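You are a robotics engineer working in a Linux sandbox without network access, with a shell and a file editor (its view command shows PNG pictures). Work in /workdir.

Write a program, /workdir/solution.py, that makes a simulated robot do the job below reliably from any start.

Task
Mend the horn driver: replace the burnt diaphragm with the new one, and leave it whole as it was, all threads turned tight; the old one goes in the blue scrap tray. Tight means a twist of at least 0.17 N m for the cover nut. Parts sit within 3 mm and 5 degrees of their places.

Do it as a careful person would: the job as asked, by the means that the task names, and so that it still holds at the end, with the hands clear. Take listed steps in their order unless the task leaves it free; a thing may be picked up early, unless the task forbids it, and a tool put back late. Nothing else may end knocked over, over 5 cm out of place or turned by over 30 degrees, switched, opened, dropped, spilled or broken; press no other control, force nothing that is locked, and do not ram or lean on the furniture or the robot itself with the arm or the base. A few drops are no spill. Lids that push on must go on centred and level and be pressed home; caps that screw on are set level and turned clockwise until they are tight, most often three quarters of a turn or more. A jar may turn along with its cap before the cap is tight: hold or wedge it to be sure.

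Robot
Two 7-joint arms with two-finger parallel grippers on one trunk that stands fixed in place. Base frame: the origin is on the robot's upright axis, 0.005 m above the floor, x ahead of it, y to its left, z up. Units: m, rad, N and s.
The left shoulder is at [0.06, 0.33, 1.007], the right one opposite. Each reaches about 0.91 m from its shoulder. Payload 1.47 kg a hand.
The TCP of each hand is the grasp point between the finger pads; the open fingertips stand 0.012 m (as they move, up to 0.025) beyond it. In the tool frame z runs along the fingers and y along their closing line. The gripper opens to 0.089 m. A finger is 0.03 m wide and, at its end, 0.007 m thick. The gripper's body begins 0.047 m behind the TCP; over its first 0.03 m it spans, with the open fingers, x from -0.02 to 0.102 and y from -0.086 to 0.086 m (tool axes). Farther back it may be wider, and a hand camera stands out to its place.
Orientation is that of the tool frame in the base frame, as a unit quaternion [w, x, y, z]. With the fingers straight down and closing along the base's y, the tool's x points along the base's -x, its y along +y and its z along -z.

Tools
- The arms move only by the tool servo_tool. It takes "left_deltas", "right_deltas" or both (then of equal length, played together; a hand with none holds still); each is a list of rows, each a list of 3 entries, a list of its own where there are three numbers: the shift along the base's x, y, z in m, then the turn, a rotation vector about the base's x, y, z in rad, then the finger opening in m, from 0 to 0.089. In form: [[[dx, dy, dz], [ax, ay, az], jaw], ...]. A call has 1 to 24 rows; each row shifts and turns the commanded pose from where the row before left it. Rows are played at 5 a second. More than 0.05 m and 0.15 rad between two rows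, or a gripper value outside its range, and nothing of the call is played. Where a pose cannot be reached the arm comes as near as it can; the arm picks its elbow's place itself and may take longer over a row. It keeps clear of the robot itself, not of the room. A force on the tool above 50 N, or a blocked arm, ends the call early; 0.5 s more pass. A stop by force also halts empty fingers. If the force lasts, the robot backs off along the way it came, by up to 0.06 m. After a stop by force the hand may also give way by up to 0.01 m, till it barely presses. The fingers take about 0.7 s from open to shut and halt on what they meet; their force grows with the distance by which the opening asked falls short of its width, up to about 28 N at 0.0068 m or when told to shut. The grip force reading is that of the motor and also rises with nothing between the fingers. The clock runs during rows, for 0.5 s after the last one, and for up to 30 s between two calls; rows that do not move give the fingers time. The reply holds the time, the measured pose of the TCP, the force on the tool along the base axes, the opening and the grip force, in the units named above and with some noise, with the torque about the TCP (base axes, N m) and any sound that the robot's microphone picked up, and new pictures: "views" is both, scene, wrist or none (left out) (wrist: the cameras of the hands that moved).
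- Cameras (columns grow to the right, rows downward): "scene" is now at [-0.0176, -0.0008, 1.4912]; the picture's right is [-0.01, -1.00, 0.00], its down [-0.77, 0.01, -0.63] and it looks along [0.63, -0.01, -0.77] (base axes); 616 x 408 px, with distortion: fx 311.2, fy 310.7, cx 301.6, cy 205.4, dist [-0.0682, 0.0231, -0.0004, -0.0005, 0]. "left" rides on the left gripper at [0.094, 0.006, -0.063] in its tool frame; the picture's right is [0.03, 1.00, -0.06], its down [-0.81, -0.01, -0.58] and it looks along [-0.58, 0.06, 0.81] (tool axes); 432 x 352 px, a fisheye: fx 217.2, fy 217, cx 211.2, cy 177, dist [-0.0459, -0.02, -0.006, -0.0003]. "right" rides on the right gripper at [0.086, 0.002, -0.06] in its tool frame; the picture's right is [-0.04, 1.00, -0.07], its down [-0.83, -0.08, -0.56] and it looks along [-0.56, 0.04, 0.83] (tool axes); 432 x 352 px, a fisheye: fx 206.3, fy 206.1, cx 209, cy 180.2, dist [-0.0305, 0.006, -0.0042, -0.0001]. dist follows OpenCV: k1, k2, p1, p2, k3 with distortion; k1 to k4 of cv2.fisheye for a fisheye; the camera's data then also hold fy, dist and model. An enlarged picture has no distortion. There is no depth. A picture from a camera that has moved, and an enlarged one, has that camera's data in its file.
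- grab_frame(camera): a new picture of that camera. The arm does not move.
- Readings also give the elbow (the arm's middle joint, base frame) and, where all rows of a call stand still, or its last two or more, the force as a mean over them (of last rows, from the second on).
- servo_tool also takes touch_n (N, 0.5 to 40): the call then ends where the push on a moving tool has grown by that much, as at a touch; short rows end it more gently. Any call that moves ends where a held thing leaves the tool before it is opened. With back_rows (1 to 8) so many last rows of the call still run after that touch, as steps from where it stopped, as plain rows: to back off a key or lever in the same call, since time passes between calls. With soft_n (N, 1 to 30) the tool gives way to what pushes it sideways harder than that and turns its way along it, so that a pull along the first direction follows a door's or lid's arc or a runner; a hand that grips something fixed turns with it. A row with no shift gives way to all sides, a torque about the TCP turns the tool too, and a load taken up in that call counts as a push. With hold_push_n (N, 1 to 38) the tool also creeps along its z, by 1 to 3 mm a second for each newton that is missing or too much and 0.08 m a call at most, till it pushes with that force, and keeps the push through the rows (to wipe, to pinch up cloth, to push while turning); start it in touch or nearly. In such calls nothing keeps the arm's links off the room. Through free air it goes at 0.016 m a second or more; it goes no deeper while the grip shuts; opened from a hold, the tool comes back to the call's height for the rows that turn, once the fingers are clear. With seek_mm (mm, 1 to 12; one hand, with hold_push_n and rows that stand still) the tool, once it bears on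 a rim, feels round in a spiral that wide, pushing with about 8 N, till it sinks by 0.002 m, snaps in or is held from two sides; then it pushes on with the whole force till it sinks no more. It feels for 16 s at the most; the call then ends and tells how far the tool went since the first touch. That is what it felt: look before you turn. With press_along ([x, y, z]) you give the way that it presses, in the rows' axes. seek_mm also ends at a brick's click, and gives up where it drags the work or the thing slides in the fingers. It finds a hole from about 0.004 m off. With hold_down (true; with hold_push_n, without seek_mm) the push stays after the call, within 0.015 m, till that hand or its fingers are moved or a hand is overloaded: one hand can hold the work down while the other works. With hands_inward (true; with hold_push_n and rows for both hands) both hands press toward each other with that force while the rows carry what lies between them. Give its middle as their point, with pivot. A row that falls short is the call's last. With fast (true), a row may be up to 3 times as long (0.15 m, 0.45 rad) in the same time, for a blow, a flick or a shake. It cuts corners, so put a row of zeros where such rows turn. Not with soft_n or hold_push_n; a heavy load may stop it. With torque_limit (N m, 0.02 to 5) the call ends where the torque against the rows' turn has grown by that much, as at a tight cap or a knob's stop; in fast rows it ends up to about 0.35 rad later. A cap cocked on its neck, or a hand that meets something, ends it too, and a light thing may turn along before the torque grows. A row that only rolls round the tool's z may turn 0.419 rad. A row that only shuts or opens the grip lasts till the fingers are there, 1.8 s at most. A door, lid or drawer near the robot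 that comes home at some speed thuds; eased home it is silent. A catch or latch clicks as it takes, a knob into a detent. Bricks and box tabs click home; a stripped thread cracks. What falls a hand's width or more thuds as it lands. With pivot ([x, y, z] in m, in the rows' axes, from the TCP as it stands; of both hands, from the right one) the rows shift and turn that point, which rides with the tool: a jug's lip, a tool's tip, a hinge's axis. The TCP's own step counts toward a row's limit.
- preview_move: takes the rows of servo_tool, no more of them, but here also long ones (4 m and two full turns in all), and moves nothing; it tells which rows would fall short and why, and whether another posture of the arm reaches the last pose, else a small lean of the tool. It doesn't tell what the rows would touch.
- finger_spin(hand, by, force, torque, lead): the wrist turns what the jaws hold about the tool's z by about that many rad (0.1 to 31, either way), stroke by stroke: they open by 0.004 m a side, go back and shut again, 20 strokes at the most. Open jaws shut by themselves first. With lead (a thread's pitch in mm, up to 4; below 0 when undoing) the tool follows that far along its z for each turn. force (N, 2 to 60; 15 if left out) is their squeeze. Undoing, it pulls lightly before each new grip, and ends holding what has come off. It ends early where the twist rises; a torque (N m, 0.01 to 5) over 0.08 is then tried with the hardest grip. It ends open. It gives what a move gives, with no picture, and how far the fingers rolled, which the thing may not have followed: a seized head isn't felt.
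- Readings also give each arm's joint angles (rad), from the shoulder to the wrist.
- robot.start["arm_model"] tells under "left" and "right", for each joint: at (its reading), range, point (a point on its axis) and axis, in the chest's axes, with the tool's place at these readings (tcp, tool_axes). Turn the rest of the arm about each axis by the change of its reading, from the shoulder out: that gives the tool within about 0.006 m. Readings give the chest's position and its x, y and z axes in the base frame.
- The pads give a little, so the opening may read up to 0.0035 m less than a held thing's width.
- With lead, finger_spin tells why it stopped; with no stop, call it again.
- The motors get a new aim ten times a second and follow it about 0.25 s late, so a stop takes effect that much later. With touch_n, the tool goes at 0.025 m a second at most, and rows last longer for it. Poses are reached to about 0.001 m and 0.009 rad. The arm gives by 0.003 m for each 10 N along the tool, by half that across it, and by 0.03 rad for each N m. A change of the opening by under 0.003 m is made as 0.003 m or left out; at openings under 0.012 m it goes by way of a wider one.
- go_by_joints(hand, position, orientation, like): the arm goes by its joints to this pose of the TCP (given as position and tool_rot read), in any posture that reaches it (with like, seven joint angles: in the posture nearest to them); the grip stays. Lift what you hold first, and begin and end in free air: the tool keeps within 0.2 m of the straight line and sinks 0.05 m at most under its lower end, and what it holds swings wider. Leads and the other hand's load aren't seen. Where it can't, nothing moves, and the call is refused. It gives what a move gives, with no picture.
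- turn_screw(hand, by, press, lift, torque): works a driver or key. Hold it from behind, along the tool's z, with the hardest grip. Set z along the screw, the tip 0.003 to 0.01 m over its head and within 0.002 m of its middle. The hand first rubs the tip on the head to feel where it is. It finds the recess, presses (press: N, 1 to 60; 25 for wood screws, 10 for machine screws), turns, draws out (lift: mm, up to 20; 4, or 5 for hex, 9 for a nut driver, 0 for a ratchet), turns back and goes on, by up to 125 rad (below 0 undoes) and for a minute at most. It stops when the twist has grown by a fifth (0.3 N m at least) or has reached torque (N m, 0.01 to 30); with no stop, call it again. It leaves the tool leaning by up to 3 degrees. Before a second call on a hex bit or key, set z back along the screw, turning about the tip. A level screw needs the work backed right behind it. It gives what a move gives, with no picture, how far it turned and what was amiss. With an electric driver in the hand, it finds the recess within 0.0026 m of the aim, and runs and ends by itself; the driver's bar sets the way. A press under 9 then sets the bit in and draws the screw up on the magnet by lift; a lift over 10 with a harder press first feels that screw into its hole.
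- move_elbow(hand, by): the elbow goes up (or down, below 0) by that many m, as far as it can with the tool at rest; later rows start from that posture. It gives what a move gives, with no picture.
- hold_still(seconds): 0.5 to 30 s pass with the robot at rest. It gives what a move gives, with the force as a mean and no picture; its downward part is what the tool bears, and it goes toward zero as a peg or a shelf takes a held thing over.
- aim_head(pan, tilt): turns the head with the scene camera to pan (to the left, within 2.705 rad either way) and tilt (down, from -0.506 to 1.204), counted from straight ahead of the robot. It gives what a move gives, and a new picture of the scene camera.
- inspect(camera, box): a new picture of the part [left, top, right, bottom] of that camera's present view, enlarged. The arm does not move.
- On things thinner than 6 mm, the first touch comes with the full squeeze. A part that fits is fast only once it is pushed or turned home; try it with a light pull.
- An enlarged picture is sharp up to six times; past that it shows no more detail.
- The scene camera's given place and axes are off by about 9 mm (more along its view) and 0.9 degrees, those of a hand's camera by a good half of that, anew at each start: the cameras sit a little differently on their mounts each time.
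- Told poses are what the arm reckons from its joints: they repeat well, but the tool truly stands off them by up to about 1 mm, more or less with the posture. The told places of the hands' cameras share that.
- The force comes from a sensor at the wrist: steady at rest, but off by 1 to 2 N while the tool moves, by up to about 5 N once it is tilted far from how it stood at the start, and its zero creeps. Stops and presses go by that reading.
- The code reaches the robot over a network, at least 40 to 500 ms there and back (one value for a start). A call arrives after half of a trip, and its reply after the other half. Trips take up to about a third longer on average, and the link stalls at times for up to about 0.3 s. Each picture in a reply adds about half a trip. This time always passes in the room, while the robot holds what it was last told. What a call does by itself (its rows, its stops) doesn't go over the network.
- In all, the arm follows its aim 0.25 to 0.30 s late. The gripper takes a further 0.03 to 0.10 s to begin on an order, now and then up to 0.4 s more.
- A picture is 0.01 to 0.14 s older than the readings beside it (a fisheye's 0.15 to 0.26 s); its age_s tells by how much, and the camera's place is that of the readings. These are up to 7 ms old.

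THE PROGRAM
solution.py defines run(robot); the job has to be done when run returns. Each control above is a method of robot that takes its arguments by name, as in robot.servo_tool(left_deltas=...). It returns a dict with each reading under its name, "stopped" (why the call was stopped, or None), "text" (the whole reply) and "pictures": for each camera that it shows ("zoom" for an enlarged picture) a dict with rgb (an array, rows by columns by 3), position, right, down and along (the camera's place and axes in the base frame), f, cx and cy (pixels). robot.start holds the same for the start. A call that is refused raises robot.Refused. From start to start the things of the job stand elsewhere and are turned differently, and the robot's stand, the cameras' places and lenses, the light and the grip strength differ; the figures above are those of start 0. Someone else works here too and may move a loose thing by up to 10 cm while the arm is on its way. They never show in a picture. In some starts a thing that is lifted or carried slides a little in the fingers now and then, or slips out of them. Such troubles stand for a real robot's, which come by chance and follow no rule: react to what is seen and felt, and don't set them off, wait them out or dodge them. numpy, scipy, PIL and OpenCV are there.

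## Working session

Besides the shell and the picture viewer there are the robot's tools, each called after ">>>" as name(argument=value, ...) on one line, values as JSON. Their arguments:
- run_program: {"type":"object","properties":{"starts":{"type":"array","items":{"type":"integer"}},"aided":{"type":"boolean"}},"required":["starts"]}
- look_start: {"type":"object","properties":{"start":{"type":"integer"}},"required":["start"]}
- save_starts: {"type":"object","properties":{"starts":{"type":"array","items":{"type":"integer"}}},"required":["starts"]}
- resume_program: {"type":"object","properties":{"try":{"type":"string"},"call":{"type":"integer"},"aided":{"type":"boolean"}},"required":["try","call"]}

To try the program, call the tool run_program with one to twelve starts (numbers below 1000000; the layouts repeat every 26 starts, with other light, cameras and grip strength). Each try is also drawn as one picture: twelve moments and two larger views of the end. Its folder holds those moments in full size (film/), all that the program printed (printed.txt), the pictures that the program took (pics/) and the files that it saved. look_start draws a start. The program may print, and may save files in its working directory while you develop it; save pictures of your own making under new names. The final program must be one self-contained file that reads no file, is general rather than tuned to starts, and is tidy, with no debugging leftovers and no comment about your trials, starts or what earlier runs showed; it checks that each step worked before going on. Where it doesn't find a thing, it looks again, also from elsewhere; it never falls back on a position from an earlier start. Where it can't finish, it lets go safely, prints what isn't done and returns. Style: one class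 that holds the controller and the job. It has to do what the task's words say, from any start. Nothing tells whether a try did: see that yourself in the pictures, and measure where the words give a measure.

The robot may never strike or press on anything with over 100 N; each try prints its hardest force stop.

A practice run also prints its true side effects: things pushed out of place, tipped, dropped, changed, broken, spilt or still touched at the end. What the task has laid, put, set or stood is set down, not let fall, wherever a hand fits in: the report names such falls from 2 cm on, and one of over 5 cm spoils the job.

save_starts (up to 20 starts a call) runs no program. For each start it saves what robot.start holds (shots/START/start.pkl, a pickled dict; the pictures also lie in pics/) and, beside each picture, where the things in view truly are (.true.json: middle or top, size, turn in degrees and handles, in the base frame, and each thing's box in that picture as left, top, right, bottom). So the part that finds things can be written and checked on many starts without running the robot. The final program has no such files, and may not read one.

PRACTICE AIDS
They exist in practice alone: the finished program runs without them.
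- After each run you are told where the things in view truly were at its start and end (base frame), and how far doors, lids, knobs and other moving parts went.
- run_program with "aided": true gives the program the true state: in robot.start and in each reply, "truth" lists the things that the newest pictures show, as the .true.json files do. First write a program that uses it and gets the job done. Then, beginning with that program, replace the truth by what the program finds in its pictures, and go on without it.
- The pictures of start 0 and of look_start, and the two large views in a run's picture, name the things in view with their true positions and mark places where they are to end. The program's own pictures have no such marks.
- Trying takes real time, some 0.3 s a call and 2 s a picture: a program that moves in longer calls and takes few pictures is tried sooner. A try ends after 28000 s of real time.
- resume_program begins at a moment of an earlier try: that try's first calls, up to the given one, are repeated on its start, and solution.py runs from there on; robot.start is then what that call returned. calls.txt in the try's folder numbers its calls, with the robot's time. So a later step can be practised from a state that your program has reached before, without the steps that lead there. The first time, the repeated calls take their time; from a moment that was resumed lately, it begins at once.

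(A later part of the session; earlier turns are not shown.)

```bash
cd /workdir && sed -n 420,900p core.py
```

```text
                    points.append(rim + [x, y, z])
                    tangents.append(np.cross(UP, rim) / radius)
            away, heights = np.hypot(eye[0] - x, eye[1] - y), np.arange(bottom + 0.001, top - 0.001, 0.0015)
            if away > 2 * outer > 0:
                for angle in np.arctan2(eye[1] - y, eye[0] - x) + np.arccos(outer / away) * np.array([-1, 1]):
                    points.append([x, y, 0] + outer * self.along(angle) + heights[:, None] * UP)
                    tangents.append(np.tile(UP, (len(heights), 1)))
        points, tangents = np.vstack(points), np.vstack(tangents)
        rays, seen = eye - points, np.ones(len(points), bool)
        beyond = 3 * tubes[0, 4] / np.linalg.norm(eye)
        for x, y, bottom, top, outer, inner in tubes:
            share = np.linspace(*np.clip(([[bottom], [top]] - points[:, 2]) / rays[:, 2], 0, beyond), 10)
            off = np.hypot(points[:, 0] + share * rays[:, 0] - x, points[:, 1] + share * rays[:, 1] - y)
            seen &= ~((share > 1e-6) & (off < outer - 1e-5) & (off > inner + 1e-5)).any(0)
        return points[seen], tangents[seen]

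    def trace(self, picture, points, tangents):
        """Where edge points fall in a picture, and the edge's normals there."""
        pixels = self.project(picture, points)
        ahead = self.project(picture, points + 1e-4 * tangents) - pixels
        return pixels, ahead[..., ::-1] * [1, -1] / (np.linalg.norm(ahead, axis=-1, keepdims=True) + 1e-12)

    @staticmethod
    def gradients(picture, blur):
        image = cv2.GaussianBlur(np.sqrt(picture['rgb'].astype(np.float32) + 8), (0, 0), blur)
        return cv2.Sobel(image, -1, 1, 0) * blur / 8, cv2.Sobel(image, -1, 0, 1) * blur / 8

    def match(self, picture, tubes, poses, slack):
        """For each pose, how well (up to 1) the picture has edges along the outline, give or take a slack."""
        distance = np.linalg.norm(poses[:, :3].mean(0) - picture['position'])
        blur = max(0.8, slack * picture['f'] / distance)
        gx, gy = self.gradients(picture, blur)
        field = np.dstack([(gx * gx - gy * gy).sum(2), (2 * gx * gy).sum(2)])
        field /= ndimage.maximum_filter((gx * gx + gy * gy).sum(2), 2 * int(blur) + 1)[..., None] + 0.008
        scores = np.zeros(len(poses))
        for angles in np.unique(poses[:, 3:], axis=0):
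            group = np.flatnonzero((poses[:, 3:] == angles).all(1))
            for batch in np.array_split(group, len(group) // 1500 + 1):
                middle = poses[batch].mean(0)
                points, tangents = map(self.frame(middle).apply, self.outline(tubes, middle, picture))
                pixels, normals = self.trace(picture, points + poses[batch, None, :3], tangents)
                (straight, skew), nx, ny = self.sample(field, pixels), normals[..., 0], normals[..., 1]
                scores[batch] = (straight * (nx * nx - ny * ny) + 2 * skew * nx * ny).mean(1)
        return scores

    def nearest_edges(self, picture, tubes, pose, span):
        """Finds the edges beside an outline; returns a function that tells how far a pose misses them."""
        points, tangents = self.outline(tubes, pose, picture)
        frame = self.frame(pose)
        pixels, normals = self.trace(picture, frame.apply(points) + pose[:3], frame.apply(tangents))
        width = max(2.5, span * picture['f'] / np.linalg.norm(pose[:3] - picture['position']))
        steps = np.linspace(-width, width, 41)
        places = pixels[:, None] + steps[:, None] * normals[:, None]
        gx, gy = (self.sample(gradient, places) for gradient in self.gradients(picture, 1.0))
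        strength = np.linalg.norm(gx * normals[:, :1] + gy * normals[:, 1:], axis=0)
        peaks = strength[:, 1:-1] * (strength[:, 1:-1] >= np.maximum(strength[:, :-2], strength[:, 2:]))
        peaks = peaks * np.exp(-(steps[1:-1] / width) ** 2)
        offsets, weights = steps[1 + peaks.argmax(1)], peaks.max(1) / (peaks.max(1) + 0.1)

        def misses(other):
            moved = self.project(picture, self.frame(other).apply(points) + other[:3]) - pixels
            return weights * ((moved * normals).sum(1) - offsets) / width
        return misses

    def best_matches(self, pictures, tubes, poses, slack):
        """The best of the poses in each attitude, in order of merit."""
        poses = poses[np.argsort(-sum(self.match(picture, tubes, poses, slack) for picture in pictures))]
        return poses[np.sort(np.unique(poses[:, 3:], axis=0, return_index=True)[1])]

    def refine(self, pictures, tubes, pose, free):
        """Draws the free entries of a pose onto the nearest edges; returns the pose and its match."""
        basis = np.eye(6)[list(free)] * [1, 1, 1, 30, 30, 30] * 0.001
        for span in (0.002, 0.0012, 0.0008, 0.0006):
            edges = [self.nearest_edges(picture, tubes, pose, span) for picture in pictures]
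            change = least_squares(lambda x: np.hstack([0.01 * x] + [misses(pose + x @ basis) for misses in edges]),
                                   np.zeros(len(basis)), loss='cauchy', f_scale=0.2).x
            pose = pose + change @ basis
        return pose, np.mean([self.match(picture, tubes, pose[None], 0.0005) for picture in pictures])

    def fit(self, pictures, tubes, poses, free=(0, 1), slack=0.0007):
        """The pose that matches best, starting from the given ones, and its match."""
        poses = self.best_matches(pictures, tubes, poses, slack)[:20]
        ray = np.r_[sum(picture['position'] - poses[0, :3] for picture in pictures), 0, 0, 0]
        rises = np.arange(-0.012, 0.013, 0.002) if 2 in free else [0]
        poses = np.vstack([self.around(pose + rise * ray / ray[2], 0.003, 0.0006) for pose in poses for rise in rises])
        poses = self.best_matches(pictures, tubes, poses, 0.0004)[:6]
        return max((self.refine(pictures, tubes, pose, free) for pose in poses), key=lambda found: found[1])

    def coloured(self, picture, part, poses):
        """Which of the poses have the part's colour on their upper face.

        The new diaphragm must also have its bright dome, and a nut some brass that is free of glare."""
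        def tints(radius, level=part.tubes[0, 3]):
            ring = (self.circle(radius, 16) + (level - part.waist) * UP) * self.scale
            return self.sample(picture['tints'], self.project(picture, self.middle(part, poses)[:, None] + ring))

        face = tints(part.face)
        right = (COLOURS[part.colour](*face) & face.any(0)).mean(1) > 0.45
        if part is self.new:
            dome = tints(0.011)
            right &= (COLOURS['brass or glare'](*dome) & (dome[2] > face[2] - 0.03)).mean(1) > 0.45
        if part.threaded and not part.mounted:
            right &= COLOURS['brass'](*tints(part.face, part.tubes[0, 2])).mean(1) > 0.15
        return right

    def spot(self, pictures, part, poses, free=(0, 1), slack=0.0007, least=None):
        """The pose of a part that is seen at about one of the given poses, or None."""
        poses = poses[self.coloured(pictures[-1], part, poses)]
        if not len(poses):
            return None
        pose, score = self.fit(pictures, part.tubes, poses, free, slack)
        if part is self.cover and not part.mounted:
            poses = self.around(pose, 0, 1, turns=np.radians(np.arange(-60, 60, 2)))
            pose, score = self.fit(pictures, part.tubes, poses, (*free, 3))
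        return pose if score > (least or (0.46 if part.threaded else 0.35)) else None

    def spot_tray(self, picture, centre, reach):
        """The tray's pose and size from the largest deep blue patch, or None."""
        cell = 0.002
        line = np.arange(-reach, reach, cell)
        points = np.stack(np.meshgrid(centre[0] + line, centre[1] + line, self.bench + TRAY_RIM), -1)[:, :, 0]
        blue = COLOURS['deep blue'](*cv2.split(picture['tints'])) & ~self.silhouettes(picture, 0.004)
        plan = self.sample(blue.astype(np.float32), self.project(picture, points))[0] > 0.5
        patches = cv2.findContours(plan.astype(np.uint8), cv2.RETR_EXTERNAL, cv2.CHAIN_APPROX_NONE)[0]
        boxes = [box for box in map(cv2.minAreaRect, patches) if 0.035 < min(box[1]) * cell < 0.13]
        if not boxes:
            return None
        middle, size, angle = max(boxes, key=lambda box: min(box[1]))
        pose = np.r_[centre[:2] - reach + np.array(middle) * cell, self.bench, np.radians(angle), 0, 0]
        return SimpleNamespace(pose=pose, size=np.array(size) * cell)

    # ------------------------------------------------------------------ room on the bench

    def silhouettes(self, picture, margin, tray=False):
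        """A mask of the known things in a picture."""
        bodies = [(thing.pose[:3] + self.circle(self.radius(thing) + margin, 24), self.height(thing))
                  for thing in self.standing()]
        if tray:
            corners = np.array([[1, 1, 0], [1, -1, 0], [-1, -1, 0], [-1, 1, 0]]) * np.r_[self.tray.size / 2 + margin, 0]
            bodies.append((self.tray.pose[:3] + self.frame(self.tray.pose).apply(corners), TRAY_RIM))
        mask = np.zeros(picture['rgb'].shape[:2], np.uint8)
        for foot, height in bodies:
            pixels = np.clip(self.project(picture, np.vstack([foot, foot + height * UP])), -5000, 5000)
            cv2.fillConvexPoly(mask, cv2.convexHull(pixels.astype(np.int32)), 1)
        return mask > 0

    def map_bench(self, picture):
        """Maps the room between the other things on the bench, and how high they can be at most."""
        tints = picture['tints']
        colour = np.hypot(tints[..., 0], tints[..., 1])
        slope = np.linalg.norm(np.dstack([cv2.Sobel(tints, -1, 1, 0), cv2.Sobel(tints, -1, 0, 1)]), axis=2) / 8
        plain = (colour < 0.09) & (tints[..., 2] > -0.8) & (slope < 0.035)
        labels = ndimage.label(ndimage.binary_erosion(plain, iterations=2))[0]
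        bench = labels == 1 + np.bincount(labels.ravel(), minlength=2)[1:].argmax()
        bench = ndimage.binary_dilation(bench, iterations=4)
        outline = cv2.fillConvexPoly(np.uint8(bench), cv2.convexHull(cv2.findNonZero(np.uint8(bench))), 1)
        labels = ndimage.label(~(bench | self.silhouettes(picture, 0.014, tray=True)))[0]
        clutter = (labels > 0) & (np.bincount(labels.ravel())[labels] > 25)

        def within(mask, places):
            return self.sample(mask.astype(np.float32), self.project(picture, places))[0] > 0.5

        cell, levels = 0.005, np.arange(0, 0.2, 0.005)
        points = np.stack(np.meshgrid(np.arange(0.3, 1.05, cell), np.arange(-0.7, 0.8, cell), self.bench), -1)[:, :, 0]
        on_bench = within(outline, points)
        shadow = (self.gap(points, [self.driver]) < 0.04) & (points[..., 0] < self.driver.pose[0] + 0.02)
        hidden = within(clutter, points[:, :, None] + levels[:, None] * UP)
        hidden[shadow & within(colour < 0.15, points)] = False
        free = on_bench & ~hidden[..., 0] & (within(bench, points) | (self.gap(points, self.standing()) < 0.04))
        self.map = SimpleNamespace(points=points, cell=cell, height=np.cumprod(hidden, 2).sum(2) * 0.005 * on_bench,
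                                   room=ndimage.distance_transform_edt(free) * cell,
                                   inset=ndimage.distance_transform_edt(on_bench) * cell)

    def mapped(self, layer, points):
        return self.sample(layer, (points[..., :2] - self.map.points[0, 0, :2]) / self.map.cell)[0]

    def skyline(self, points, but=None):
        """The level of the highest thing under each point."""
        level = self.bench + self.mapped(self.map.height, points)
        outside = self.outside_tray(points)
        level = np.maximum(level, self.bench + TRAY_RIM * ((outside > -TRAY_WALL) & (outside < 0.012)))
        for thing in self.standing(but):
            tubes = thing.tubes * self.scale
            tops = thing.pose[:3] + self.frame(thing.pose).apply(tubes[:, [0, 1, 3]])
            for top, radius in zip(tops, tubes[:, 4]):
                under = np.linalg.norm(points[..., :2] - top[:2], axis=-1) < radius + 0.003
                level = np.maximum(level, top[2] * under)
        return level

    def crowding(self, tcp, yaw, lean, jaw, but):
        """How deep the hand, or its camera's line of sight, would reach into other things."""
        tip = np.interp(jaw, *FINGERTIP)
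        fingers = [(x, side * (jaw / 2 + out), z) for x in (-FINGER_SIDE, 0, FINGER_SIDE) for side in (-1, 1)
                   for out, z in ((0.008, tip), (0.013, tip - 0.009), (0.025, -0.012), (0.04, -0.028))]
        body = [(x, y, -0.04) for x in np.arange(-0.04, 0.125, 0.02) for y in np.arange(-0.08, 0.085, 0.02)
                if abs(y) < 0.05 or abs(x) < 0.05]
        wrist = [(-0.05, y, z) for y in (-0.04, 0, 0.04) for z in np.arange(-0.2, -0.07, 0.02)]
        sight = [(jaw / 2 + x, 0, 0.02 - 1.5 * x) for x in (0.02, 0.03, 0.04)]
        points = tcp + self.attitude(yaw, lean).apply(fingers + body + wrist + sight)
        depths = np.maximum(self.skyline(points, but) - points[:, 2], 0)
        return depths.max() + depths.mean()

    def stance(self, hand, part, tcp_for, yaw, count=24, leans=(0.0,), effort=lambda yaw, lean: 0.3 * abs(lean)):
        """The cost, yaw and lean of the best way to stand at the place that tcp_for gives for a yaw and lean.

        The yaws tried are count even steps round from the given one."""
        choices, bearing = [], self.bearing(hand, tcp_for(yaw, 0.0))
        for turn in self.wrap(2 * np.pi / count * np.arange(count)):
            roll = self.wrap(yaw + turn - bearing)
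            for lean in leans:
                if abs(roll) < (ROLL + 0.1 if lean < 0.52 else 1.0):
                    tcp = tcp_for(bearing + roll, lean)
                    cost = (50 * max(0, self.overreach(hand, tcp + 0.025 * UP, bearing + roll, lean))
                            + 10 * self.crowding(tcp, bearing + roll, lean, part.width * self.scale + 0.01, part)
                            + effort(bearing + roll, lean) + 0.006 * abs(turn) + 0.001 * roll ** 2)
                    choices.append((cost, bearing + roll, lean))
        return min(choices)

    def gap(self, points, things):
        """The distance from points to the nearest of some things or the tray."""
        gaps = [np.linalg.norm(points[..., :2] - thing.pose[:2], axis=-1) - self.radius(thing) for thing in things]
        return np.min([self.outside_tray(points), *gaps], axis=0)

    def free_place(self, part, hands):
        """A roomy place that the given hands can reach; larger parts that are yet to come off choose first."""
        points = self.map.points
        room = np.minimum(self.map.room, self.gap(points, self.standing(part)))
        away = np.linalg.norm(points - self.driver.pose[:3], axis=-1)
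        claims = [(thing, self.hands if thing is self.old else [self.main])
                  for thing in (self.cover, self.old, self.ring)
                  if self.old.mounted and thing.mounted and self.radius(thing) >= self.radius(part)]
        for thing, takers in claims + [(part, hands)]:
            spare = room - max(self.radius(thing) + 0.01, thing.width / 2 + 0.028)
            brink = np.maximum(self.radius(thing) + 0.05 - self.map.inset, 0)
            cost = 0.3 * np.abs(away - 0.12 - 1.8 * self.radius(thing)) + 2 * brink
            cost += np.maximum(0.015 - spare, 0) + 30 * np.maximum(-spare, 0)
            if thing.threaded:      # a nut that slips bounces far
                way = np.linalg.norm(points - thing.pose[:3], axis=-1)
                cost += np.maximum(0.15 - self.map.inset, 0) + (0.6 if thing.pose[2] < self.bench + 0.03 else 0.1) * way
            for hand in takers:
                cost += 50 * np.maximum(self.overreach(hand, points + 0.06 * UP) + 0.006, 0)
            place = points.reshape(-1, 3)[cost.argmin()]
            room = np.minimum(room, np.linalg.norm(points - place, axis=-1) - self.radius(thing))
        return place

    # ------------------------------------------------------------------ finding things

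    def overview(self, pan=0.1):
        """A picture of the bench from the head, with the arms out of the way."""
        for hand in self.hands:
            self.rest(hand)
        if pan != self.head.pan:
            self.call('aim_head', pan=pan, tilt=0.8)
            self.call('hold_still', seconds=1.0)
            self.head.pan, self.head.lens = pan, self.snap(self.head)['raw']
        rows, columns = self.head.lens['rgb'].shape[:2]
        return self.enlarge(self.head, [0.2 * columns, 0.25 * rows, 0.8 * columns, 0.72 * rows])

    def bench_poses(self, rise=0.0):
        """Level poses all over the part of the bench that the arms can reach."""
        grid = np.meshgrid(np.arange(0.4, 0.95, 0.003), np.arange(-0.65, 0.7, 0.003), self.bench + rise, 0, 0, 0)
        return np.stack(grid, -1).reshape(-1, 6)

    def from_head(self, name, spot):
        """What spot finds in a picture from the head, which turns to both sides if need be."""
        for pan in (0.1, -0.35, 0.55):
            found = spot(self.overview(pan))
            if found is not None:
                return found
        raise RuntimeError(f'the {name} was not found')

    def survey_driver(self):
        """Finds the driver roughly, from the head."""
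        def spot(picture):
            poses = self.bench_poses()
            if self.cover.mounted:
                poses = poses[self.coloured(picture, self.cover, poses + np.r_[self.cover.seat, 0, 0, 0])]
            else:
                poses = poses[np.linalg.norm(poses[:, :2] - self.driver.pose[:2], axis=1) < 0.15]
            if not len(poses):
                return None
            tubes = self.assembly()
            pose = self.fit([picture], tubes[~tubes[:, :2].any(1)], poses, slack=0.002)[0]
            pose[3] = 0.0 if self.driver.pose is None else self.driver.pose[3]
            poses = self.around(pose, 0.012, 0.002, turns=np.radians(np.arange(-60, 60, 3)))
            pose, score = self.fit([self.zoom(self.head, pose[:3] + 0.05 * UP, 0.1)], tubes, poses, (0, 1, 3), 0.0014)
            return pose if score > 0.17 else None
        self.set_driver(self.from_head('driver', spot))

    def survey_bench(self):
        """Finds the tray and the new diaphragm from the head, and maps the rest."""
        self.tray = self.from_head('tray', lambda picture: self.spot_tray(picture, np.array([0.45, 0.0]), 0.55))
        if not self.new.mounted:
            self.new.pose = self.from_head(
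                self.new.name, lambda picture: self.spot([picture], self.new, self.bench_poses(), slack=0.002))
        self.map_bench(self.overview())

    def sight_marks(self, hand, marks, middle):
        """A picture, and the middles of some parts in it (NaN if unseen); the first one is about there."""
        first = marks[0].pose + np.r_[middle - self.middle(marks[0], marks[0].pose), 0, 0, 0]
        picture = self.zoom(hand, first[:3], self.radius(marks[0]) + 0.03)
        poses = self.around(first, 0.05, 0.002, np.arange(-0.024, 0.025, 0.008))
        seen = [self.spot([picture], marks[0], poses, (0, 1, 2), 0.0014)]
        for mark in marks[1:] if seen[0] is not None else ():
            seat = seen[0] + np.r_[self.frame(seen[0]).apply(mark.seat - marks[0].seat) * self.scale, 0, 0, 0]
            seen.append(self.spot([picture], mark, self.around(seat, 0.012, 0.001), (0, 1, 2)))
        middles = np.full((len(marks), 3), np.nan)
        for index, pose in enumerate(seen):
            if pose is not None:
                middles[index] = self.middle(marks[index], pose)
        return picture, middles

    def calibrate(self, hand, marks, doubt, size=0.0):
        """Finds how a hand's camera truly sits, and the middles of some parts, by seeing them from all round.

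        doubt tells how far off their known places may be. A size, if given, also tells their distance.
        A shift of camera and parts together along the vertical stays open."""
        guess, rim = np.array([self.middle(mark, mark.pose) for mark in marks]), self.circle(size, 3)[:, None]
        x, views = np.r_[hand.fix, guess.ravel()], []

        def angles(x):
            return np.array([(self.project(self.corrected(raw, x[:6]), x[6:].reshape(-1, 3) + rim) - pixels) / raw['f']
                             for raw, pixels in views])

        def misses(x):
            return np.r_[np.nan_to_num(angles(x)).ravel() / 0.0017,
                         x[:3] / 0.004, x[3:6] / 0.01, (x[6:] - guess.ravel()) / doubt]

        for roll, height in ((2.0, 0.16), (2.0, 0.075), (0.0, 0.075), (-2.0, 0.075), (-2.0, 0.16)):
            self.travel(hand, x[6:9], self.bearing(hand, x[6:9]) + roll * hand.side, jaw=0.089,
                        height=max(x[8] - self.bench, 0.06) + height)
            picture, middles = self.sight_marks(hand, marks, x[6:9])
            views.append((picture['raw'], self.project(picture, middles + rim)))
            x = least_squares(misses, x, loss='soft_l1', x_scale='jac').x
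        x = least_squares(misses, x, loss='cauchy', f_scale=2.0, x_scale='jac').x
        if (np.abs(angles(x)).max(axis=(1, 3)) < 0.007).sum(0).min() < len(views) - 1:
            raise RuntimeError(f'the views of the {marks[0].name} do not agree')
        hand.fix = x[:6]
        return x[6:].reshape(-1, 3), self.axes(picture['raw']) @ UP

    def check_driver(self, hand):
        """Measures the driver's pose from above, and looks for it afresh if it has been moved away."""
        for _ in range(3):
            centre = self.driver.pose[:3]
            bearing = self.bearing(hand, centre)
            yaw = bearing + np.clip(hand.yaw - bearing, -2.0, 2.0)
            self.travel(hand, centre - 0.03 * self.along(yaw), yaw, jaw=0.089, height=TRAVEL + 0.02)
            picture = self.zoom(hand, centre + POST_TOP * UP, 0.078)
            poses = self.around(self.driver.pose, 0.016, 0.002, turns=np.radians(np.arange(-12, 13, 3)))
            pose, score = self.fit([picture], self.assembly(), poses, (0, 1, 3), 0.0014)
            if score > 0.35:
                self.set_driver(pose)
                return picture
            self.survey_driver()
        raise RuntimeError('the driver cannot be made out')

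    def stray_poses(self, picture, part, poses, decoys=()):
        """The ways in which a part can lie at these level poses, except in line with a like part or a decoy."""
        sights = self.middle(part, poses) - picture['position']
        sights /= np.linalg.norm(sights, axis=1, keepdims=True)
        twins = [other.pose for other in self.standing(part) if other.colour == part.colour]
        clear = np.ones(len(poses), bool)
        for decoy in [*twins, *decoys]:
            aside = np.cross(sights, self.middle(part, decoy) - picture['position'])
            clear &= np.linalg.norm(aside, axis=1) > 0.016
        return self.tipped(part, poses[clear], LEVEL + TOPPLED if part.threaded else LEVEL)

    def examine(self, hand, part, middle):
        """The whole pose of a part that lies about there, or None; the two views face the driver."""
        pictures, bearing, away = [], self.bearing(hand, middle), middle - self.driver.pose[:3]
        side = bearing + np.clip(self.wrap(np.arctan2(away[1], away[0]) - bearing), 0.9 - ROLL, ROLL - 0.9)
        for yaw in (side + 0.9, side - 0.9):
            self.travel(hand, middle + 0.02 * self.along(yaw), yaw, jaw=0.089, height=TRAVEL + 0.01)
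            pictures.append(self.zoom(hand, middle - part.waist * UP, self.radius(part) + 0.035))
        level = np.r_[middle - part.waist * UP, part.pose[3], 0, 0]
        poses = self.around(level, 0.026, 0.002, np.arange(-0.024, 0.025, 0.004))
        poses = self.stray_poses(pictures[-1], part, poses[poses[:, 2] > self.bench - 0.004])
        poses = poses[self.coloured(pictures[-1], part, poses)]
        if len(poses) and not part.threaded:
            level = self.best_matches(pictures, part.tubes, poses, 0.0014)[0]
            poses = self.tipped(part, self.around(level, 0.006, 0.002, (-0.005, 0, 0.005)), SLANTED)
        pose = self.spot(pictures, part, poses, (0, 1, 2, 4, 5), 0.001)
        if pose is not None and part.faces:
            top, underside = (sum(self.match(picture, np.array([[0, 0, z, z, 0, radius]]), pose[None], 0.0002)[0]
                                  for picture in pictures) for radius, z in part.faces)
            part.flipped = underside > top
        return pose

    def resting_poses(self, part, centre, reach):
        """Where a stray part could lie about a centre: on the bench, in the tray, on the cover or on the driver."""
        poses = self.around(np.r_[centre[:2], self.bench, part.pose[3], 0, 0], reach, 0.003)
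        poses[:, 2] += TRAY_FLOOR * (self.outside_tray(poses) < 0)
        for thing in self.standing(part):
            if not thing.threaded:
                over = np.linalg.norm(poses[:, :2] - thing.pose[:2], axis=1) < self.radius(thing)
                poses[:, 2] = np.maximum(poses[:, 2], over * (thing.pose[2] + thing.tubes[0, 3] * self.scale))
        return poses

    def look_about(self, centre, radius):
        """Pictures of the bench with their centres: first about a point, then behind the driver and farther off."""
        def from_hand(point):
            yaw = self.bearing(self.main, point)
            self.travel(self.main, point + 0.02 * self.along(yaw), yaw, jaw=0.089, height=0.24)
            return self.zoom(self.main, point + 0.02 * UP, radius), point

        def from_head(point):
            self.overview()
            return self.zoom(self.head, point + 0.02 * UP, radius), point

        yield from_hand(centre)
        yield from_head(centre)
        yield from_hand(self.driver.pose[:3] + [0.1, 0, 0])
        yield from map(from_head, centre + self.circle(0.22, 6))

    def search(self, part):
        """Finds a part that has been moved or has fallen."""
        for picture, centre in self.look_about(np.r_[part.pose[:2], self.bench], 0.14 + self.radius(part)):
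            tried = []
            while len(tried) < 2:
                poses = self.stray_poses(picture, part, self.resting_poses(part, centre, 0.15), tried)
                tried.append(self.spot([picture], part, poses, slack=0.002, least=0.3))
                if tried[-1] is None:
                    break
                pose = self.examine(self.main, part, self.middle(part, tried[-1]))
                if pose is not None and self.lowest(part, pose) > self.bench - 0.004:
                    if abs(pose[2] - self.bench) < 0.003 and self.tilt(pose) < 0.13:
                        pose[[2, 4, 5]] = self.bench, 0, 0
                    part.pose, part.lost = pose, False
                    return
        raise RuntimeError(f'the {part.name} was not found')

    def sight(self, hand, part):
        """Measures a part's place from close by; it counts as lost if it isn't there."""
        picture = self.zoom(hand, part.pose[:3], self.radius(part) + 0.014)
        pose = self.spot([picture], part, self.around(part.pose, 0.018, 0.001))
        if pose is None or part.mounted and np.linalg.norm(pose[:2] - part.pose[:2]) > 0.004:
            part.lost = not part.mounted
            raise RuntimeError(f'the {part.name} is not where it was')
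        if not part.mounted:
            part.pose = pose

    def sight_tray(self, hand):
        """Measures the tray from above, following it till two looks agree."""
        for _ in range(4):
            centre = self.tray.pose[:3]
            yaw = self.bearing(hand, centre)
            self.travel(hand, centre - 0.05 * self.along(yaw), yaw)
            tray = self.spot_tray(self.snap(hand), centre, 0.22)
            if tray is None:
                break
            self.tray = tray
            if np.linalg.norm(tray.pose[:3] - centre) < 0.02 and tray.size.min() > 0.068:
                return
        raise RuntimeError('the tray is not where it was')

    # ------------------------------------------------------------------ handling

    def check_hold(self, hand):
        part = hand.holding
        if part and self.read(hand, 'width') < 0.5 * part.width:
            part.pose, part.lost, hand.holding = self.held_pose(hand), True, None
            raise RuntimeError(f'the {part.name} slipped out of the fingers')

    def note_hold(self, hand, part, pose):
        position, rotation = self.measured(hand)
        hand.holding, part.pose, part.mounted, part.grip_yaw = part, pose, False, hand.yaw - pose[3]
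        part.offset, part.hold = rotation.inv().apply(pose[:3] - position), rotation.inv() * self.frame(pose)

    def held_pose(self, hand):
        position, rotation = self.measured(hand)
        return self.pose_of(position + rotation.apply(hand.holding.offset), rotation * hand.holding.hold)

    @staticmethod
    def levelling(hold, aim=0.0):
        """The lean that brings a part held in this way nearest to a tilt, and the tilt that it then has."""
        x, _, z = hold.apply(UP)
        tilts = np.arccos(np.clip(x * np.sin(LEANS) - z * np.cos(LEANS), -1, 1))
        best = np.argmin(np.abs(tilts - aim) + 0.3 * np.abs(LEANS))
        return LEANS[best], tilts[best]

    def sight_held(self, hand):
```

```bash
cd /workdir && sed -n 900,1430p core.py
```

```text
    def sight_held(self, hand):
        """Measures how the part sits in the fingers; tells whether it could be made out."""
        part, expected = hand.holding, self.held_pose(hand)
        picture = self.zoom(hand, expected[:3], self.radius(part) + 0.008)
        pose = self.spot([picture], part, self.around(expected, 0.01, 0.001, (-0.004, 0)), (0, 1, 2, 4, 5))
        if pose is None:
            return False
        if abs(pose[2] - expected[2]) < 0.0012 and self.tilt(pose) < 0.03:
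            pose = self.fit([picture], part.tubes, self.around(np.r_[expected[:3], pose[3], 0, 0], 0.01, 0.001))[0]
        self.note_hold(hand, part, pose)
        return True

    def check_level(self, hand, limit):
        if not self.sight_held(hand) or self.tilt(hand.holding.pose) > limit:
            raise RuntimeError(f'the {hand.holding.name} hangs askew in the fingers')

    def grip_stance(self, hand, part, upright=False, count=24):
        """How best to take a part; one that lies tilted is taken so that the hand can level it."""
        def righting(yaw, lean):
            second, tilt = self.levelling(self.attitude(yaw, lean).inv() * self.frame(part.pose))
            return 0.05 * tilt + 0.01 * abs(lean) + 0.015 * abs(second)

        choose = partial(self.stance, hand, part, partial(self.grip_point, part))
        if self.tilt(part.pose) > 0.13:
            return choose(np.arctan2(-part.pose[4], part.pose[5]), count, LEANS, righting)
        if part is self.cover or part.mounted:
            return choose(part.pose[3] + part.grip_yaw, 6)
        return choose(hand.yaw, leans=(0.0,) if upright else LEANS[LEANS < 0.42])

    def grip_point(self, part, yaw, lean):
        """The TCP's place for a grip; leaning fingers take the part toward their lower corner."""
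        tip = self.middle(part, part.pose) + np.clip(0.035 * lean, 0, 0.01) * self.along(yaw)
        tip[2] = max(tip[2] - part.waist * self.scale + part.grip,
                     self.lowest(part, part.pose) + 0.0009 + 1.1 * FINGER_SIDE * abs(np.sin(lean)))
        return tip - self.attitude(yaw, lean).apply(UP) * self.fingertip(part)

    def setting_point(self, part, place, yaw, lean=0.0):
        """The TCP's place at which a held part, or else a corner of the fingers, comes down on a place."""
        attitude = self.attitude(yaw, lean)
        hanging = self.pose_of(attitude.apply(part.offset), attitude * part.hold)
        corner = self.fingertip(part) * np.cos(lean) + FINGER_SIDE * abs(np.sin(lean))
        return place[:3] - np.r_[hanging[:2], min(hanging[2], self.lowest(part, hanging), -corner)]

    def setting_stance(self, hand, part, tcp_for):
        """How best to set a held part down level or, if it would topple, on its side and ready for the next grip."""
        def next_grip(yaw, lean):
            attitude = self.attitude(yaw, lean)
            pose = self.pose_of(tcp_for(yaw, lean) + attitude.apply(part.offset), attitude * part.hold)
            return 10 * self.grip_stance(hand, SimpleNamespace(**{**vars(part), 'pose': pose}), count=2)[0]

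        lean, tilt = self.levelling(part.hold)
        if tilt < 0.5:
            return self.stance(hand, part, tcp_for, hand.yaw, leans=[lean])
        return self.stance(hand, part, tcp_for, hand.yaw, 12, self.levelling(part.hold, np.pi / 2)[:1], next_grip)

    def reach_for(self, hand, part, yaw, lean=0.0):
        """Brings the open fingers round a part; one that lies flat gets a last look from just above."""
        grip_point = partial(self.grip_point, part, yaw, lean)
        above = (self.height(part) - part.grip + 0.008) * UP
        if part.mounted:
            above[2] = max(above[2], (STUD_TOP - part.seat[2]) * self.scale + 0.003)
        self.travel(hand, grip_point(), yaw, lean, part.width * self.scale + 0.012)
        self.move(hand, grip_point() + above, guard=6, pause=2)
        if not self.tilt(part.pose):
            self.sight(hand, part)
        self.settle(hand, grip_point() + above)
        self.move(hand, grip_point(), guard=6, step=0.003, pause=2)

    def grasp(self, hand, part, bank=0.0):
        self.move(hand, bank=bank, jaw=0.0, pause=2)
        if abs(self.read(hand, 'width') - part.width * self.scale) > 0.007:
            raise RuntimeError(f'the fingers missed the {part.name}')

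    def release(self, hand):
        if hand.holding:
            hand.holding.pose, hand.holding = self.held_pose(hand), None
        self.move(hand, jaw=min(0.089, self.read(hand, 'width') + 0.009), pause=1)
        self.move(hand, hand.position + 0.03 * UP, step=0.01)

    def pick(self, hand, part, upright=False):
        """Takes a part and lifts it clear; one that binds is pulled at again, and then let go where it was."""
        mounted = part.mounted
        if part.threaded and mounted:
            self.unscrew(hand, part)
        else:
            part.lost = not mounted
            self.reach_for(hand, part, *self.grip_stance(hand, part, upright)[1:])
            self.grasp(hand, part)
            part.lost = False
        self.note_hold(hand, part, part.pose)
        origin = hand.position
        for _ in range(3):
            binds = self.play(hand, self.line(hand, origin + 0.025 * UP, step=0.005), touch_n=14)
            self.check_hold(hand)
            if not binds:
                return
        self.play(hand, self.line(hand, origin, step=0.002), touch_n=14)
        self.release(hand)
        part.mounted, part.lost = mounted, not mounted
        raise RuntimeError(f'the {part.name} does not come free')

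    def put_down(self, hand, hands=()):
        """Sets what the hand holds on a free place of the bench, where these hands reach it too."""
        part = hand.holding
        for _ in range(3):
            place = self.free_place(part, [hand, self.main, *hands])
            if self.lower_onto_bench(hand, part, place):
                break
            self.map.room = np.minimum(self.map.room, np.linalg.norm(self.map.points - place, axis=-1) - 0.01)
        self.release(hand)
        part.pose[[2, 4, 5]] = self.bench, 0, 0

    def carry(self, hand, goal, yaw, lean):
        """Takes a held part to above a place; a nut from the bench goes no higher than the way needs."""
        if hand.holding.threaded and hand.position[2] < self.bench + 0.07:
            path = self.line(hand, goal + 0.025 * UP, yaw, lean, step=0.015)
            for lift in np.outer([0.005, 0.025, 0.045], UP):
                if not any(self.crowding(point[:3] + lift - 0.008 * UP, *point[3:5], 0.025, None) for point in path):
                    self.move(hand, hand.position + lift, guard=8)
                    self.move(hand, path[-1][:3] + lift, yaw=yaw, lean=lean, guard=8)
                    return
        self.travel(hand, goal, yaw, lean)

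    def lower_onto_bench(self, hand, part, place):
        """Lowers a held part, as level as it can be, till it bears; tells whether that is on the bench."""
        tcp_for = partial(self.setting_point, part, place)
        _, yaw, lean = self.setting_stance(hand, part, tcp_for)
        goal = tcp_for(yaw, lean)
        self.carry(hand, goal, yaw, lean)
        early = self.play(hand, self.line(hand, goal + 0.012 * UP), touch_n=4.0)
        self.check_hold(hand)
        if not early and self.touch_down(hand, goal[2]) < 0.004:
            return True
        return not self.sight_held(hand) or self.lowest(part, part.pose) < self.bench + 0.004

    def lower_onto_seat(self, hand, part, first_touch, home):
        """Lowers a held part till it is no more than home over its seat, feeling round for the way in."""
        seat = self.seat_pose(part)
        tcp_for = partial(self.setting_point, part, seat)
        if part.threaded:
            yaw = self.stroke_yaws(hand, part, seat)[1]
        elif part is self.cover:
            yaw = self.stance(hand, part, tcp_for, seat[3] + part.grip_yaw, 3)[1]
        else:
            yaw = self.stance(hand, part, tcp_for, seat[3], 6)[1]
        turned = part.grip_yaw
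        self.travel(hand, tcp_for(yaw), yaw)
        clear = (STUD_TOP - part.seat[2]) * self.scale + 0.008
        self.move(hand, tcp_for(yaw) + clear * UP, guard=5, pause=2)
        self.check_level(hand, 0.07)
        if not part.threaded and part.offset[2] < self.fingertip(part):
            raise RuntimeError(f'the {part.name} has slid up between the fingers')
        self.move(hand, yaw=yaw + self.wrap(part.grip_yaw - turned))
        goal = seat[:3] - self.measured(hand)[1].apply(part.offset)
        self.settle(hand, goal + clear * UP)
        self.move(hand, goal + (first_touch + 0.003) * UP, guard=5)
        for aside in np.vstack([np.zeros(3), self.circle(0.001, 6), self.circle(0.002, 8)]):
            self.settle(hand, goal + hand.rotation.apply(aside) + (first_touch + 0.003) * UP)
            gap = self.touch_down(hand, goal[2], 5.0)
            if gap < home:
                return gap
            self.move(hand, np.r_[hand.position[:2], goal[2] + first_touch + 0.003])
        raise RuntimeError(f'the {part.name} does not go onto its seat')

    def hand_over(self, giver):
        """Turns a flat part over by passing it to the other hand, which takes it from its other face."""
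        def sideways(hand, position=None, **how):
            self.move(hand, position, bank=-hand.side * np.pi / 2, pause=2, **how)

        part, taker = giver.holding, next(hand for hand in self.hands if hand is not giver)
        lean, jaw = self.levelling(part.hold)[0], part.width * self.scale + 0.016
        self.travel(giver, MEETING + 0.05 * giver.side * LEFT, 0.0, lean, height=MEETING[2])
        self.check_level(giver, 0.15)
        sideways(giver, MEETING + self.bench * UP, yaw=giver.side * lean, lean=0.0)
        pose = self.held_pose(giver)
        pose = self.pose_of(2 * self.middle(part, pose) - pose[:3], self.frame(pose) * self.attitude(0.0))
        goal = pose[:3] + self.fingertip(part) * taker.side * LEFT
        try:
            self.unfold(taker, taker.shoulder + MEETING, 0.0)
            sideways(taker, goal + 0.12 * taker.side * LEFT, lean=1.4, jaw=jaw)
            sideways(taker, goal, guard=6)
            self.grasp(taker, part, -taker.side * np.pi / 2)
            giver.holding = None
            self.note_hold(taker, part, pose)
        finally:
            empty = giver if taker.holding else taker
            sideways(empty, jaw=jaw)
            sideways(empty, empty.position + 0.1 * empty.side * LEFT)
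            self.rest(empty)
        return taker

    def slide_driver(self, pose):
        """Slides the driver along the bench by its throat, bearing most of its weight so that it cannot tip."""
        hand = self.main
        self.check_driver(hand)
        way, turn = np.r_[pose[:2] - self.driver.pose[:2], 0], pose[3] - self.driver.pose[3]
        yaw = self.stance(hand, self.cover, partial(self.grip_point, self.cover), np.arctan2(way[0], -way[1]), 2)[1]
        self.reach_for(hand, self.cover, yaw)
        self.grasp(hand, self.cover)
        goal = self.read(hand, 'position') + way
        self.move(hand, hand.position + 0.005 * UP, step=0.001, pause=2)
        for _ in range(3):
            shortfall = (goal - self.read(hand, 'position')) * [1, 1, 0]
            self.move(hand, hand.position + shortfall, yaw=yaw + turn, guard=28, step=0.003, pause=2)
        self.move(hand, np.r_[self.read(hand, 'position')[:2], goal[2]], step=0.001, pause=2)
        self.set_driver(pose)
        self.release(hand)
        self.check_driver(hand)
        if np.linalg.norm(pose[:2] - self.driver.pose[:2]) > 0.006:
            raise RuntimeError('the driver did not slide all the way')

    # ------------------------------------------------------------------ threads

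    def stroke_yaws(self, hand, nut, pose):
        """The two ends of the widest turn that the hand has room for on a nut."""
        yaws = self.bearing(hand, pose) + np.linspace(-ROLL, ROLL, 13)
        tcp = pose[:3] + (self.fingertip(nut) + nut.grip) * UP
        depths = np.array([self.crowding(tcp, yaw, 0.0, nut.width, nut) for yaw in yaws])
        spans = [(first, last) for first in range(13) for last in range(first + 4, 13)]
        first, last = min(spans, key=lambda span: depths[span[0]:span[1] + 1].max() - 0.001 * (span[1] - span[0]))
        return yaws[first], yaws[last]

    def stroke(self, hand, yaw, level, pull=0.0, **options):
        """Shuts the fingers and turns them to a yaw, following the thread to a level."""
        path = self.line(hand, jaw=0.0) + self.line(hand, np.r_[hand.position[:2], level], yaw, jaw=0.0, turn=0.4175)
        path += [path[-1] + np.r_[pull * UP, 0, 0, 0, 0]] * (3 if pull else 1)
        return self.play(hand, path, **options)

    def regrip(self, hand, nut, yaw, position):
        """Opens the fingers and turns them back round the nut."""
        jaw = nut.width * self.scale + 0.01
        path = self.line(hand, jaw=jaw, lean=0.0) + self.line(hand, position, lean=0.0, jaw=jaw)
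        count = int(abs(yaw - hand.yaw) / 0.4175) + 1
        path += [np.r_[position, heading, 0, 0, jaw] for heading in np.linspace(hand.yaw, yaw, count + 1)[1:]]
        stopped = self.play(hand, path + path[-1:] * 2)
        if stopped:
            raise RuntimeError(stopped)

    def unscrew(self, hand, nut):
        """Undoes a nut stroke by stroke, till a light pull lifts it."""
        first, last = self.stroke_yaws(hand, nut, nut.pose)
        self.reach_for(hand, nut, first)
        position, foot = hand.position.copy(), hand.position[2] - nut.pose[2]
        highest = position[2] - nut.proud + (STUD_TOP - NUT_SEAT - 0.002) * self.scale
        for _ in range(int(75 / (last - first))):
            idle = self.read(hand, 'contact_force')[2]
            position[2] = min(position[2] + LEAD * (last - first), highest)
            stopped = self.stroke(hand, last, position[2], pull=0.0025)
            nut.pose[2] = position[2] - foot
            nut.proud = nut.pose[2] - self.seat_pose(nut)[2]
            if abs(self.read(hand, 'width') - nut.width * self.scale) > 0.004:
                raise RuntimeError(f'the fingers missed {nut.name}')
            if not stopped and idle - self.read(hand, 'contact_force')[2] < 2.4:
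                self.move(hand, hand.position + 0.0025 * UP, pause=2)
                if idle - self.read(hand, 'contact_force')[2] < 4.0:
                    nut.pose[2] = self.read(hand, 'position')[2] - foot
                    return
            self.regrip(hand, nut, first, position)
        raise RuntimeError(f'{nut.name} does not come off')

    def screw_down(self, hand, nut):
        """Runs the nut in the fingers down its stud till the twist rises, and tightens it."""
        last, first = self.stroke_yaws(hand, nut, self.seat_pose(nut))
        lowest = self.seat_pose(nut)[2] + nut.grip + self.fingertip(nut)
        position = hand.position.copy()
        for _ in range(int(75 / (first - last))):
            position[2] = max(position[2] - LEAD * (first - last), lowest)
            stopped = self.stroke(hand, last, position[2], torque_limit=0.12)
            self.regrip(hand, nut, first, position)
            nut.proud = position[2] - lowest
            if stopped and self.tighten(hand):
                return
            if stopped:
                self.regrip(hand, nut, first, position)
        raise RuntimeError(f'{nut.name} does not get tight')

    def tighten(self, hand):
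        """Turns on in small steps, over more than one flat of the nut; tells whether the twist got high enough."""
        idle, twists = self.read(hand, 'moment')[2], [0.0]
        self.move(hand, jaw=0.0, pause=2)
        for _ in range(32):
            self.move(hand, yaw=hand.yaw - 0.04)
            twists.append(self.read(hand, 'moment')[2] - idle)
            if np.mean(twists[-2:]) >= TIGHT_AIM:
                break
        return np.convolve(twists, [0.5, 0.5]).max() >= TIGHT

    # ------------------------------------------------------------------ the job

    def measure_driver(self):
        """Finds the driver, its size and, by touching its throat, the height of the work."""
        self.survey_driver()
        hand = self.main = min(self.hands, key=lambda hand: self.overreach(hand, self.driver.pose[:3]))
        rough, marks = self.cover.pose[:3].copy(), [self.cover] + self.nuts
        middles, upward = self.calibrate(hand, marks, 0.03)
        tops = middles + [(self.height(mark) - mark.waist) * UP for mark in marks]
        centre = tops[1:, :2].mean(0)
        studs = np.mean((tops[1:, :2] - centre) @ [1, 1j] / (np.array(STUDS) @ [1, 1j]))
        level = tops[0, 2] + np.interp(0, *FINGERTIP)
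        self.travel(hand, centre, hand.yaw, jaw=0.0, height=level + 0.03 - self.bench)
        if not self.play(hand, self.line(hand, hand.position - 0.055 * UP, step=0.0024), touch_n=3.0):
            raise RuntimeError('the throat was not felt')
        self.move(hand, hand.position + 0.004 * UP, pause=2)
        felt = hand.position[2] - 0.004
        felt += self.touch_down(hand, felt) - level
        hand.fix[:3] += felt * upward
        hand.calibrated, self.scale = True, abs(studs)
        self.bench = tops[0, 2] + felt - POST_TOP * self.scale - self.height(self.cover)
        for nut, top in zip(self.nuts, tops[1:]):
            nut.proud = top[2] + felt - self.height(nut) - self.bench - NUT_SEAT * self.scale
        self.set_driver(np.r_[centre, self.bench, np.angle(studs), 0, 0])
        self.head.fix[:3] += self.axes(self.head.lens) @ (self.cover.pose[:3] - rough)

    def bring_driver_near(self):
        """Pulls the driver toward the robot if the hand cannot stand upright over every nut."""
        poses = self.around(self.driver.pose, 0.1, 0.002)
        shifts = poses[:, :3] - self.driver.pose[:3]
        short = np.max([self.overreach(self.main, nut.pose[:3] + 0.055 * UP + shifts) for nut in self.nuts], axis=0)
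        if short[len(short) // 2] < 0.002:
            return
        room = np.minimum(self.mapped(self.map.room, poses), self.outside_tray(poses))
        crowded = np.maximum(self.radius(self.driver) + 0.01 - room, 0)
        goal = poses[np.argmin(np.linalg.norm(shifts, axis=1) + 50 * np.maximum(short + 0.004, 0) + 5 * crowded)]
        if np.linalg.norm(goal[:2] - self.new.pose[:2]) < self.radius(self.driver) + self.radius(self.new) + 0.02:
            self.pick(self.main, self.new)
            self.put_down(self.main)
        if self.home is None:
            self.home = self.driver.pose
        self.slide_driver(goal)

    def put_driver_back(self):
        for _ in range(2):
            if self.home is not None and (np.abs(self.home - self.driver.pose)[[0, 1, 3]] > [0.002, 0.002, 0.04]).any():
                self.slide_driver(self.home)

    def lay_ready(self, part, hand=None):
        """Gets a part to lie flat and face up on the bench, where a hand (else the main one) can take it upright."""
        hand = hand or self.main
        for _ in range(6):
            if part.lost:
                self.search(part)
            flat = not self.tilt(part.pose) and not part.flipped
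            if flat and part.pose[2] == self.bench and self.overreach(hand, part.pose[:3] + 0.05 * UP) < 0:
                return
            if part.mounted:
                self.check_driver(self.main)
            taker = min(self.hands, key=lambda one: self.grip_stance(one, part)[0] + 0.07 * (one is not self.main))
            self.prepare_hand(taker, part)
            self.pick(taker, part)
            self.put_down(self.hand_over(taker) if part.flipped else taker, [hand])
            if flat:
                self.sight(taker, part)
                return
            part.lost = True
        raise RuntimeError(f'the {part.name} does not lie flat')

    def prepare_hand(self, hand, part):
        """Calibrates a hand's camera, before its first use, on a loose part."""
        if not hand.calibrated:
            part.lost = True
            (middle,), upward = self.calibrate(hand, [part], 0.004, self.radius(part))
            error = middle - self.middle(part, part.pose)
            hand.fix[:3] -= error[2] * upward
            part.pose[:2] += error[:2]
            part.lost, hand.calibrated = False, True

    def tray_stance(self, hand):
        """The stance for a hand in the tray, with the fingers opening along its length if they can."""
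        bearing = self.bearing(hand, self.tray.pose)
        yaw = bearing + self.wrap(self.tray.pose[3] + np.pi / 2 * self.tray.size.argmin() - bearing, np.pi)
        tcp_for = partial(self.setting_point, self.old, self.tray.pose[:3] + TRAY_FLOOR * UP)
        return self.stance(hand, self.old, tcp_for, yaw, leans=np.arange(0, 0.55, 0.05))

    def lay_in_tray(self, hand):
        """Sets the held part on the tray's floor, or just over it where open fingers would jam between the walls."""
        part = hand.holding
        self.sight_tray(hand)
        _, yaw, lean = self.tray_stance(hand)
        floor = self.tray.pose[:3] + TRAY_FLOOR * UP
        goal = self.setting_point(part, floor, yaw, lean)
        self.travel(hand, goal, yaw, lean)
        self.move(hand, goal + 0.03 * UP, guard=5)
        self.move(hand, goal + 0.01 * UP, guard=5, step=0.002)
        if self.crowding(goal, yaw, lean, part.width * self.scale + 0.009, part) < 0.003:
            self.touch_down(hand, goal[2], 2.5)
        self.release(hand)
        part.pose[[2, 4, 5]] = floor[2], 0, 0
        self.sight(hand, part)
        self.sight_tray(hand)

    def scrap(self):
        """Takes the burnt diaphragm to the tray, by way of the other hand if that reaches it better."""
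        part = self.old
        if not part.mounted:
            self.search(part)
            self.survey_bench()
            if self.outside_tray(part.pose) < -0.02 and self.tilt(part.pose) < 0.1:
                return
        hand = min(self.hands, key=lambda hand: self.tray_stance(hand)[0] + 0.09 * (hand is not self.main))
        if hand is self.main and part.mounted:
            self.check_driver(hand)
        else:
            self.lay_ready(part, hand)
            self.prepare_hand(hand, part)
        self.pick(hand, part, upright=True)
        self.lay_in_tray(hand)
        if self.outside_tray(part.pose) > -0.02:
            raise RuntimeError('the burnt diaphragm is not in the tray')

    def check_scrapped(self):
        self.survey_bench()
        floor = self.tray.pose + np.r_[TRAY_FLOOR * UP, 0, 0, 0]
        picture = self.zoom(self.head, floor[:3], 0.08)
        if self.spot([picture], self.old, self.around(floor, 0.03, 0.002), slack=0.002) is None:
            self.old.lost = True
            self.scrap()

    def mount(self, part, first_touch):
        """Puts a part on its seat, where it may first touch that far over it, and checks that it sits."""
        hand = self.main
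        self.lay_ready(part)
        self.check_driver(hand)
        self.pick(hand, part, upright=True)
        self.lower_onto_seat(hand, part, first_touch * self.scale, 0.0016)
        self.release(hand)
        self.check_seated(hand, part)

    def check_seated(self, hand, part):
        seat = self.seat_pose(part)
        picture = self.zoom(hand, seat[:3], self.radius(part) + 0.01)
        pose = self.spot([picture], part, self.around(seat, 0.01, 0.001), (0, 1, 4, 5))
        if pose is not None and self.tilt(pose) < 0.05:
            part.mounted, part.proud = True, 0.0
            self.check_driver(hand)
            if np.linalg.norm(pose[:2] - part.pose[:2]) < 0.0025:
                return
        part.pose, part.mounted, part.lost = seat, False, True
        raise RuntimeError(f'the {part.name} does not sit right')

    def fasten(self, nut):
        """Puts a nut on its stud and turns it tight."""
        hand = self.main
        if nut.mounted:
            self.check_driver(hand)
            self.reach_for(hand, nut, self.stroke_yaws(hand, nut, self.seat_pose(nut))[1])
        else:
            self.lay_ready(nut)
            self.check_driver(hand)
            self.pick(hand, nut, upright=True)
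            stud = (STUD_TOP - NUT_SEAT) * self.scale
            nut.proud = self.lower_onto_seat(hand, nut, stud, stud - 0.0035)
            nut.mounted, hand.holding = True, None
        self.screw_down(hand, nut)
        self.release(hand)
        seat = self.seat_pose(nut)
        picture = self.zoom(hand, seat[:3], self.radius(nut) + 0.012)
        pose = self.spot([picture], nut, self.around(seat, 0.003, 0.001, np.arange(0, 0.012, 0.002)), (0, 1, 2))
        if pose is None:
            nut.mounted, nut.lost = False, True
            raise RuntimeError(f'{nut.name} is not on its stud')
        nut.pose, nut.proud = pose, pose[2] - seat[2]
        if nut.proud > 0.002:
            self.lay_ready(nut)
            raise RuntimeError(f'{nut.name} jammed clear of the cover')

    def make_safe(self):
        """After a setback: sets down what is held, opens the fingers and lifts the hands."""
        for hand in self.hands:
            if hand.holding:
                self.play(hand, self.line(hand, hand.position + 0.02 * UP, step=0.004), touch_n=18)
                self.check_hold(hand)
                hand.holding.lost = True
                self.put_down(hand)
            elif not hand.resting:
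                self.release(hand)

    def attempt(self, name, step, tries=8):
        for attempt in range(tries):
            try:
                if attempt:
                    self.make_safe()
                step()
                return True
            except (RuntimeError, self.robot.Refused) as setback:
                print(f'{name}: {setback}')
        return False

    def plan(self):
        return [
            *[(f'move the {hand.name} arm aside', partial(self.fold, hand)) for hand in self.hands[::-1]],
            ('find the driver', self.measure_driver),
            ('find the tray and the new diaphragm', self.survey_bench),
            ('bring the driver within reach', self.bring_driver_near),
            *[(f'take off {part.name}', partial(self.lay_ready, part))
              for part in [*self.nuts, self.cover, self.ring]],
            ('scrap the burnt diaphragm', self.scrap),
            ('fit the new diaphragm', partial(self.mount, self.new, 0.003)),
            ('fit the spacer ring', partial(self.mount, self.ring, 0.004)),
            ('fit the cover', partial(self.mount, self.cover, STUD_TOP - POST_TOP)),
            *[(f'tighten {nut.name}', partial(self.fasten, nut)) for nut in self.nuts],
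            ('put the driver back in its place', self.put_driver_back),
            ('see that the burnt diaphragm is still in the tray', self.check_scrapped),
        ]

    def run(self):
        steps = self.plan()
        while steps and self.attempt(*steps[0]):
            steps.pop(0)
        if steps:
            self.attempt('let go', self.make_safe, 2)
        for hand in self.hands:
            self.attempt('clear the hands', partial(self.rest, hand), 2)
        print('Not done: ' + ', '.join(name for name, _ in steps) if steps else 'The horn driver is mended.')


def run(robot):
    HornMender(robot).run()
```

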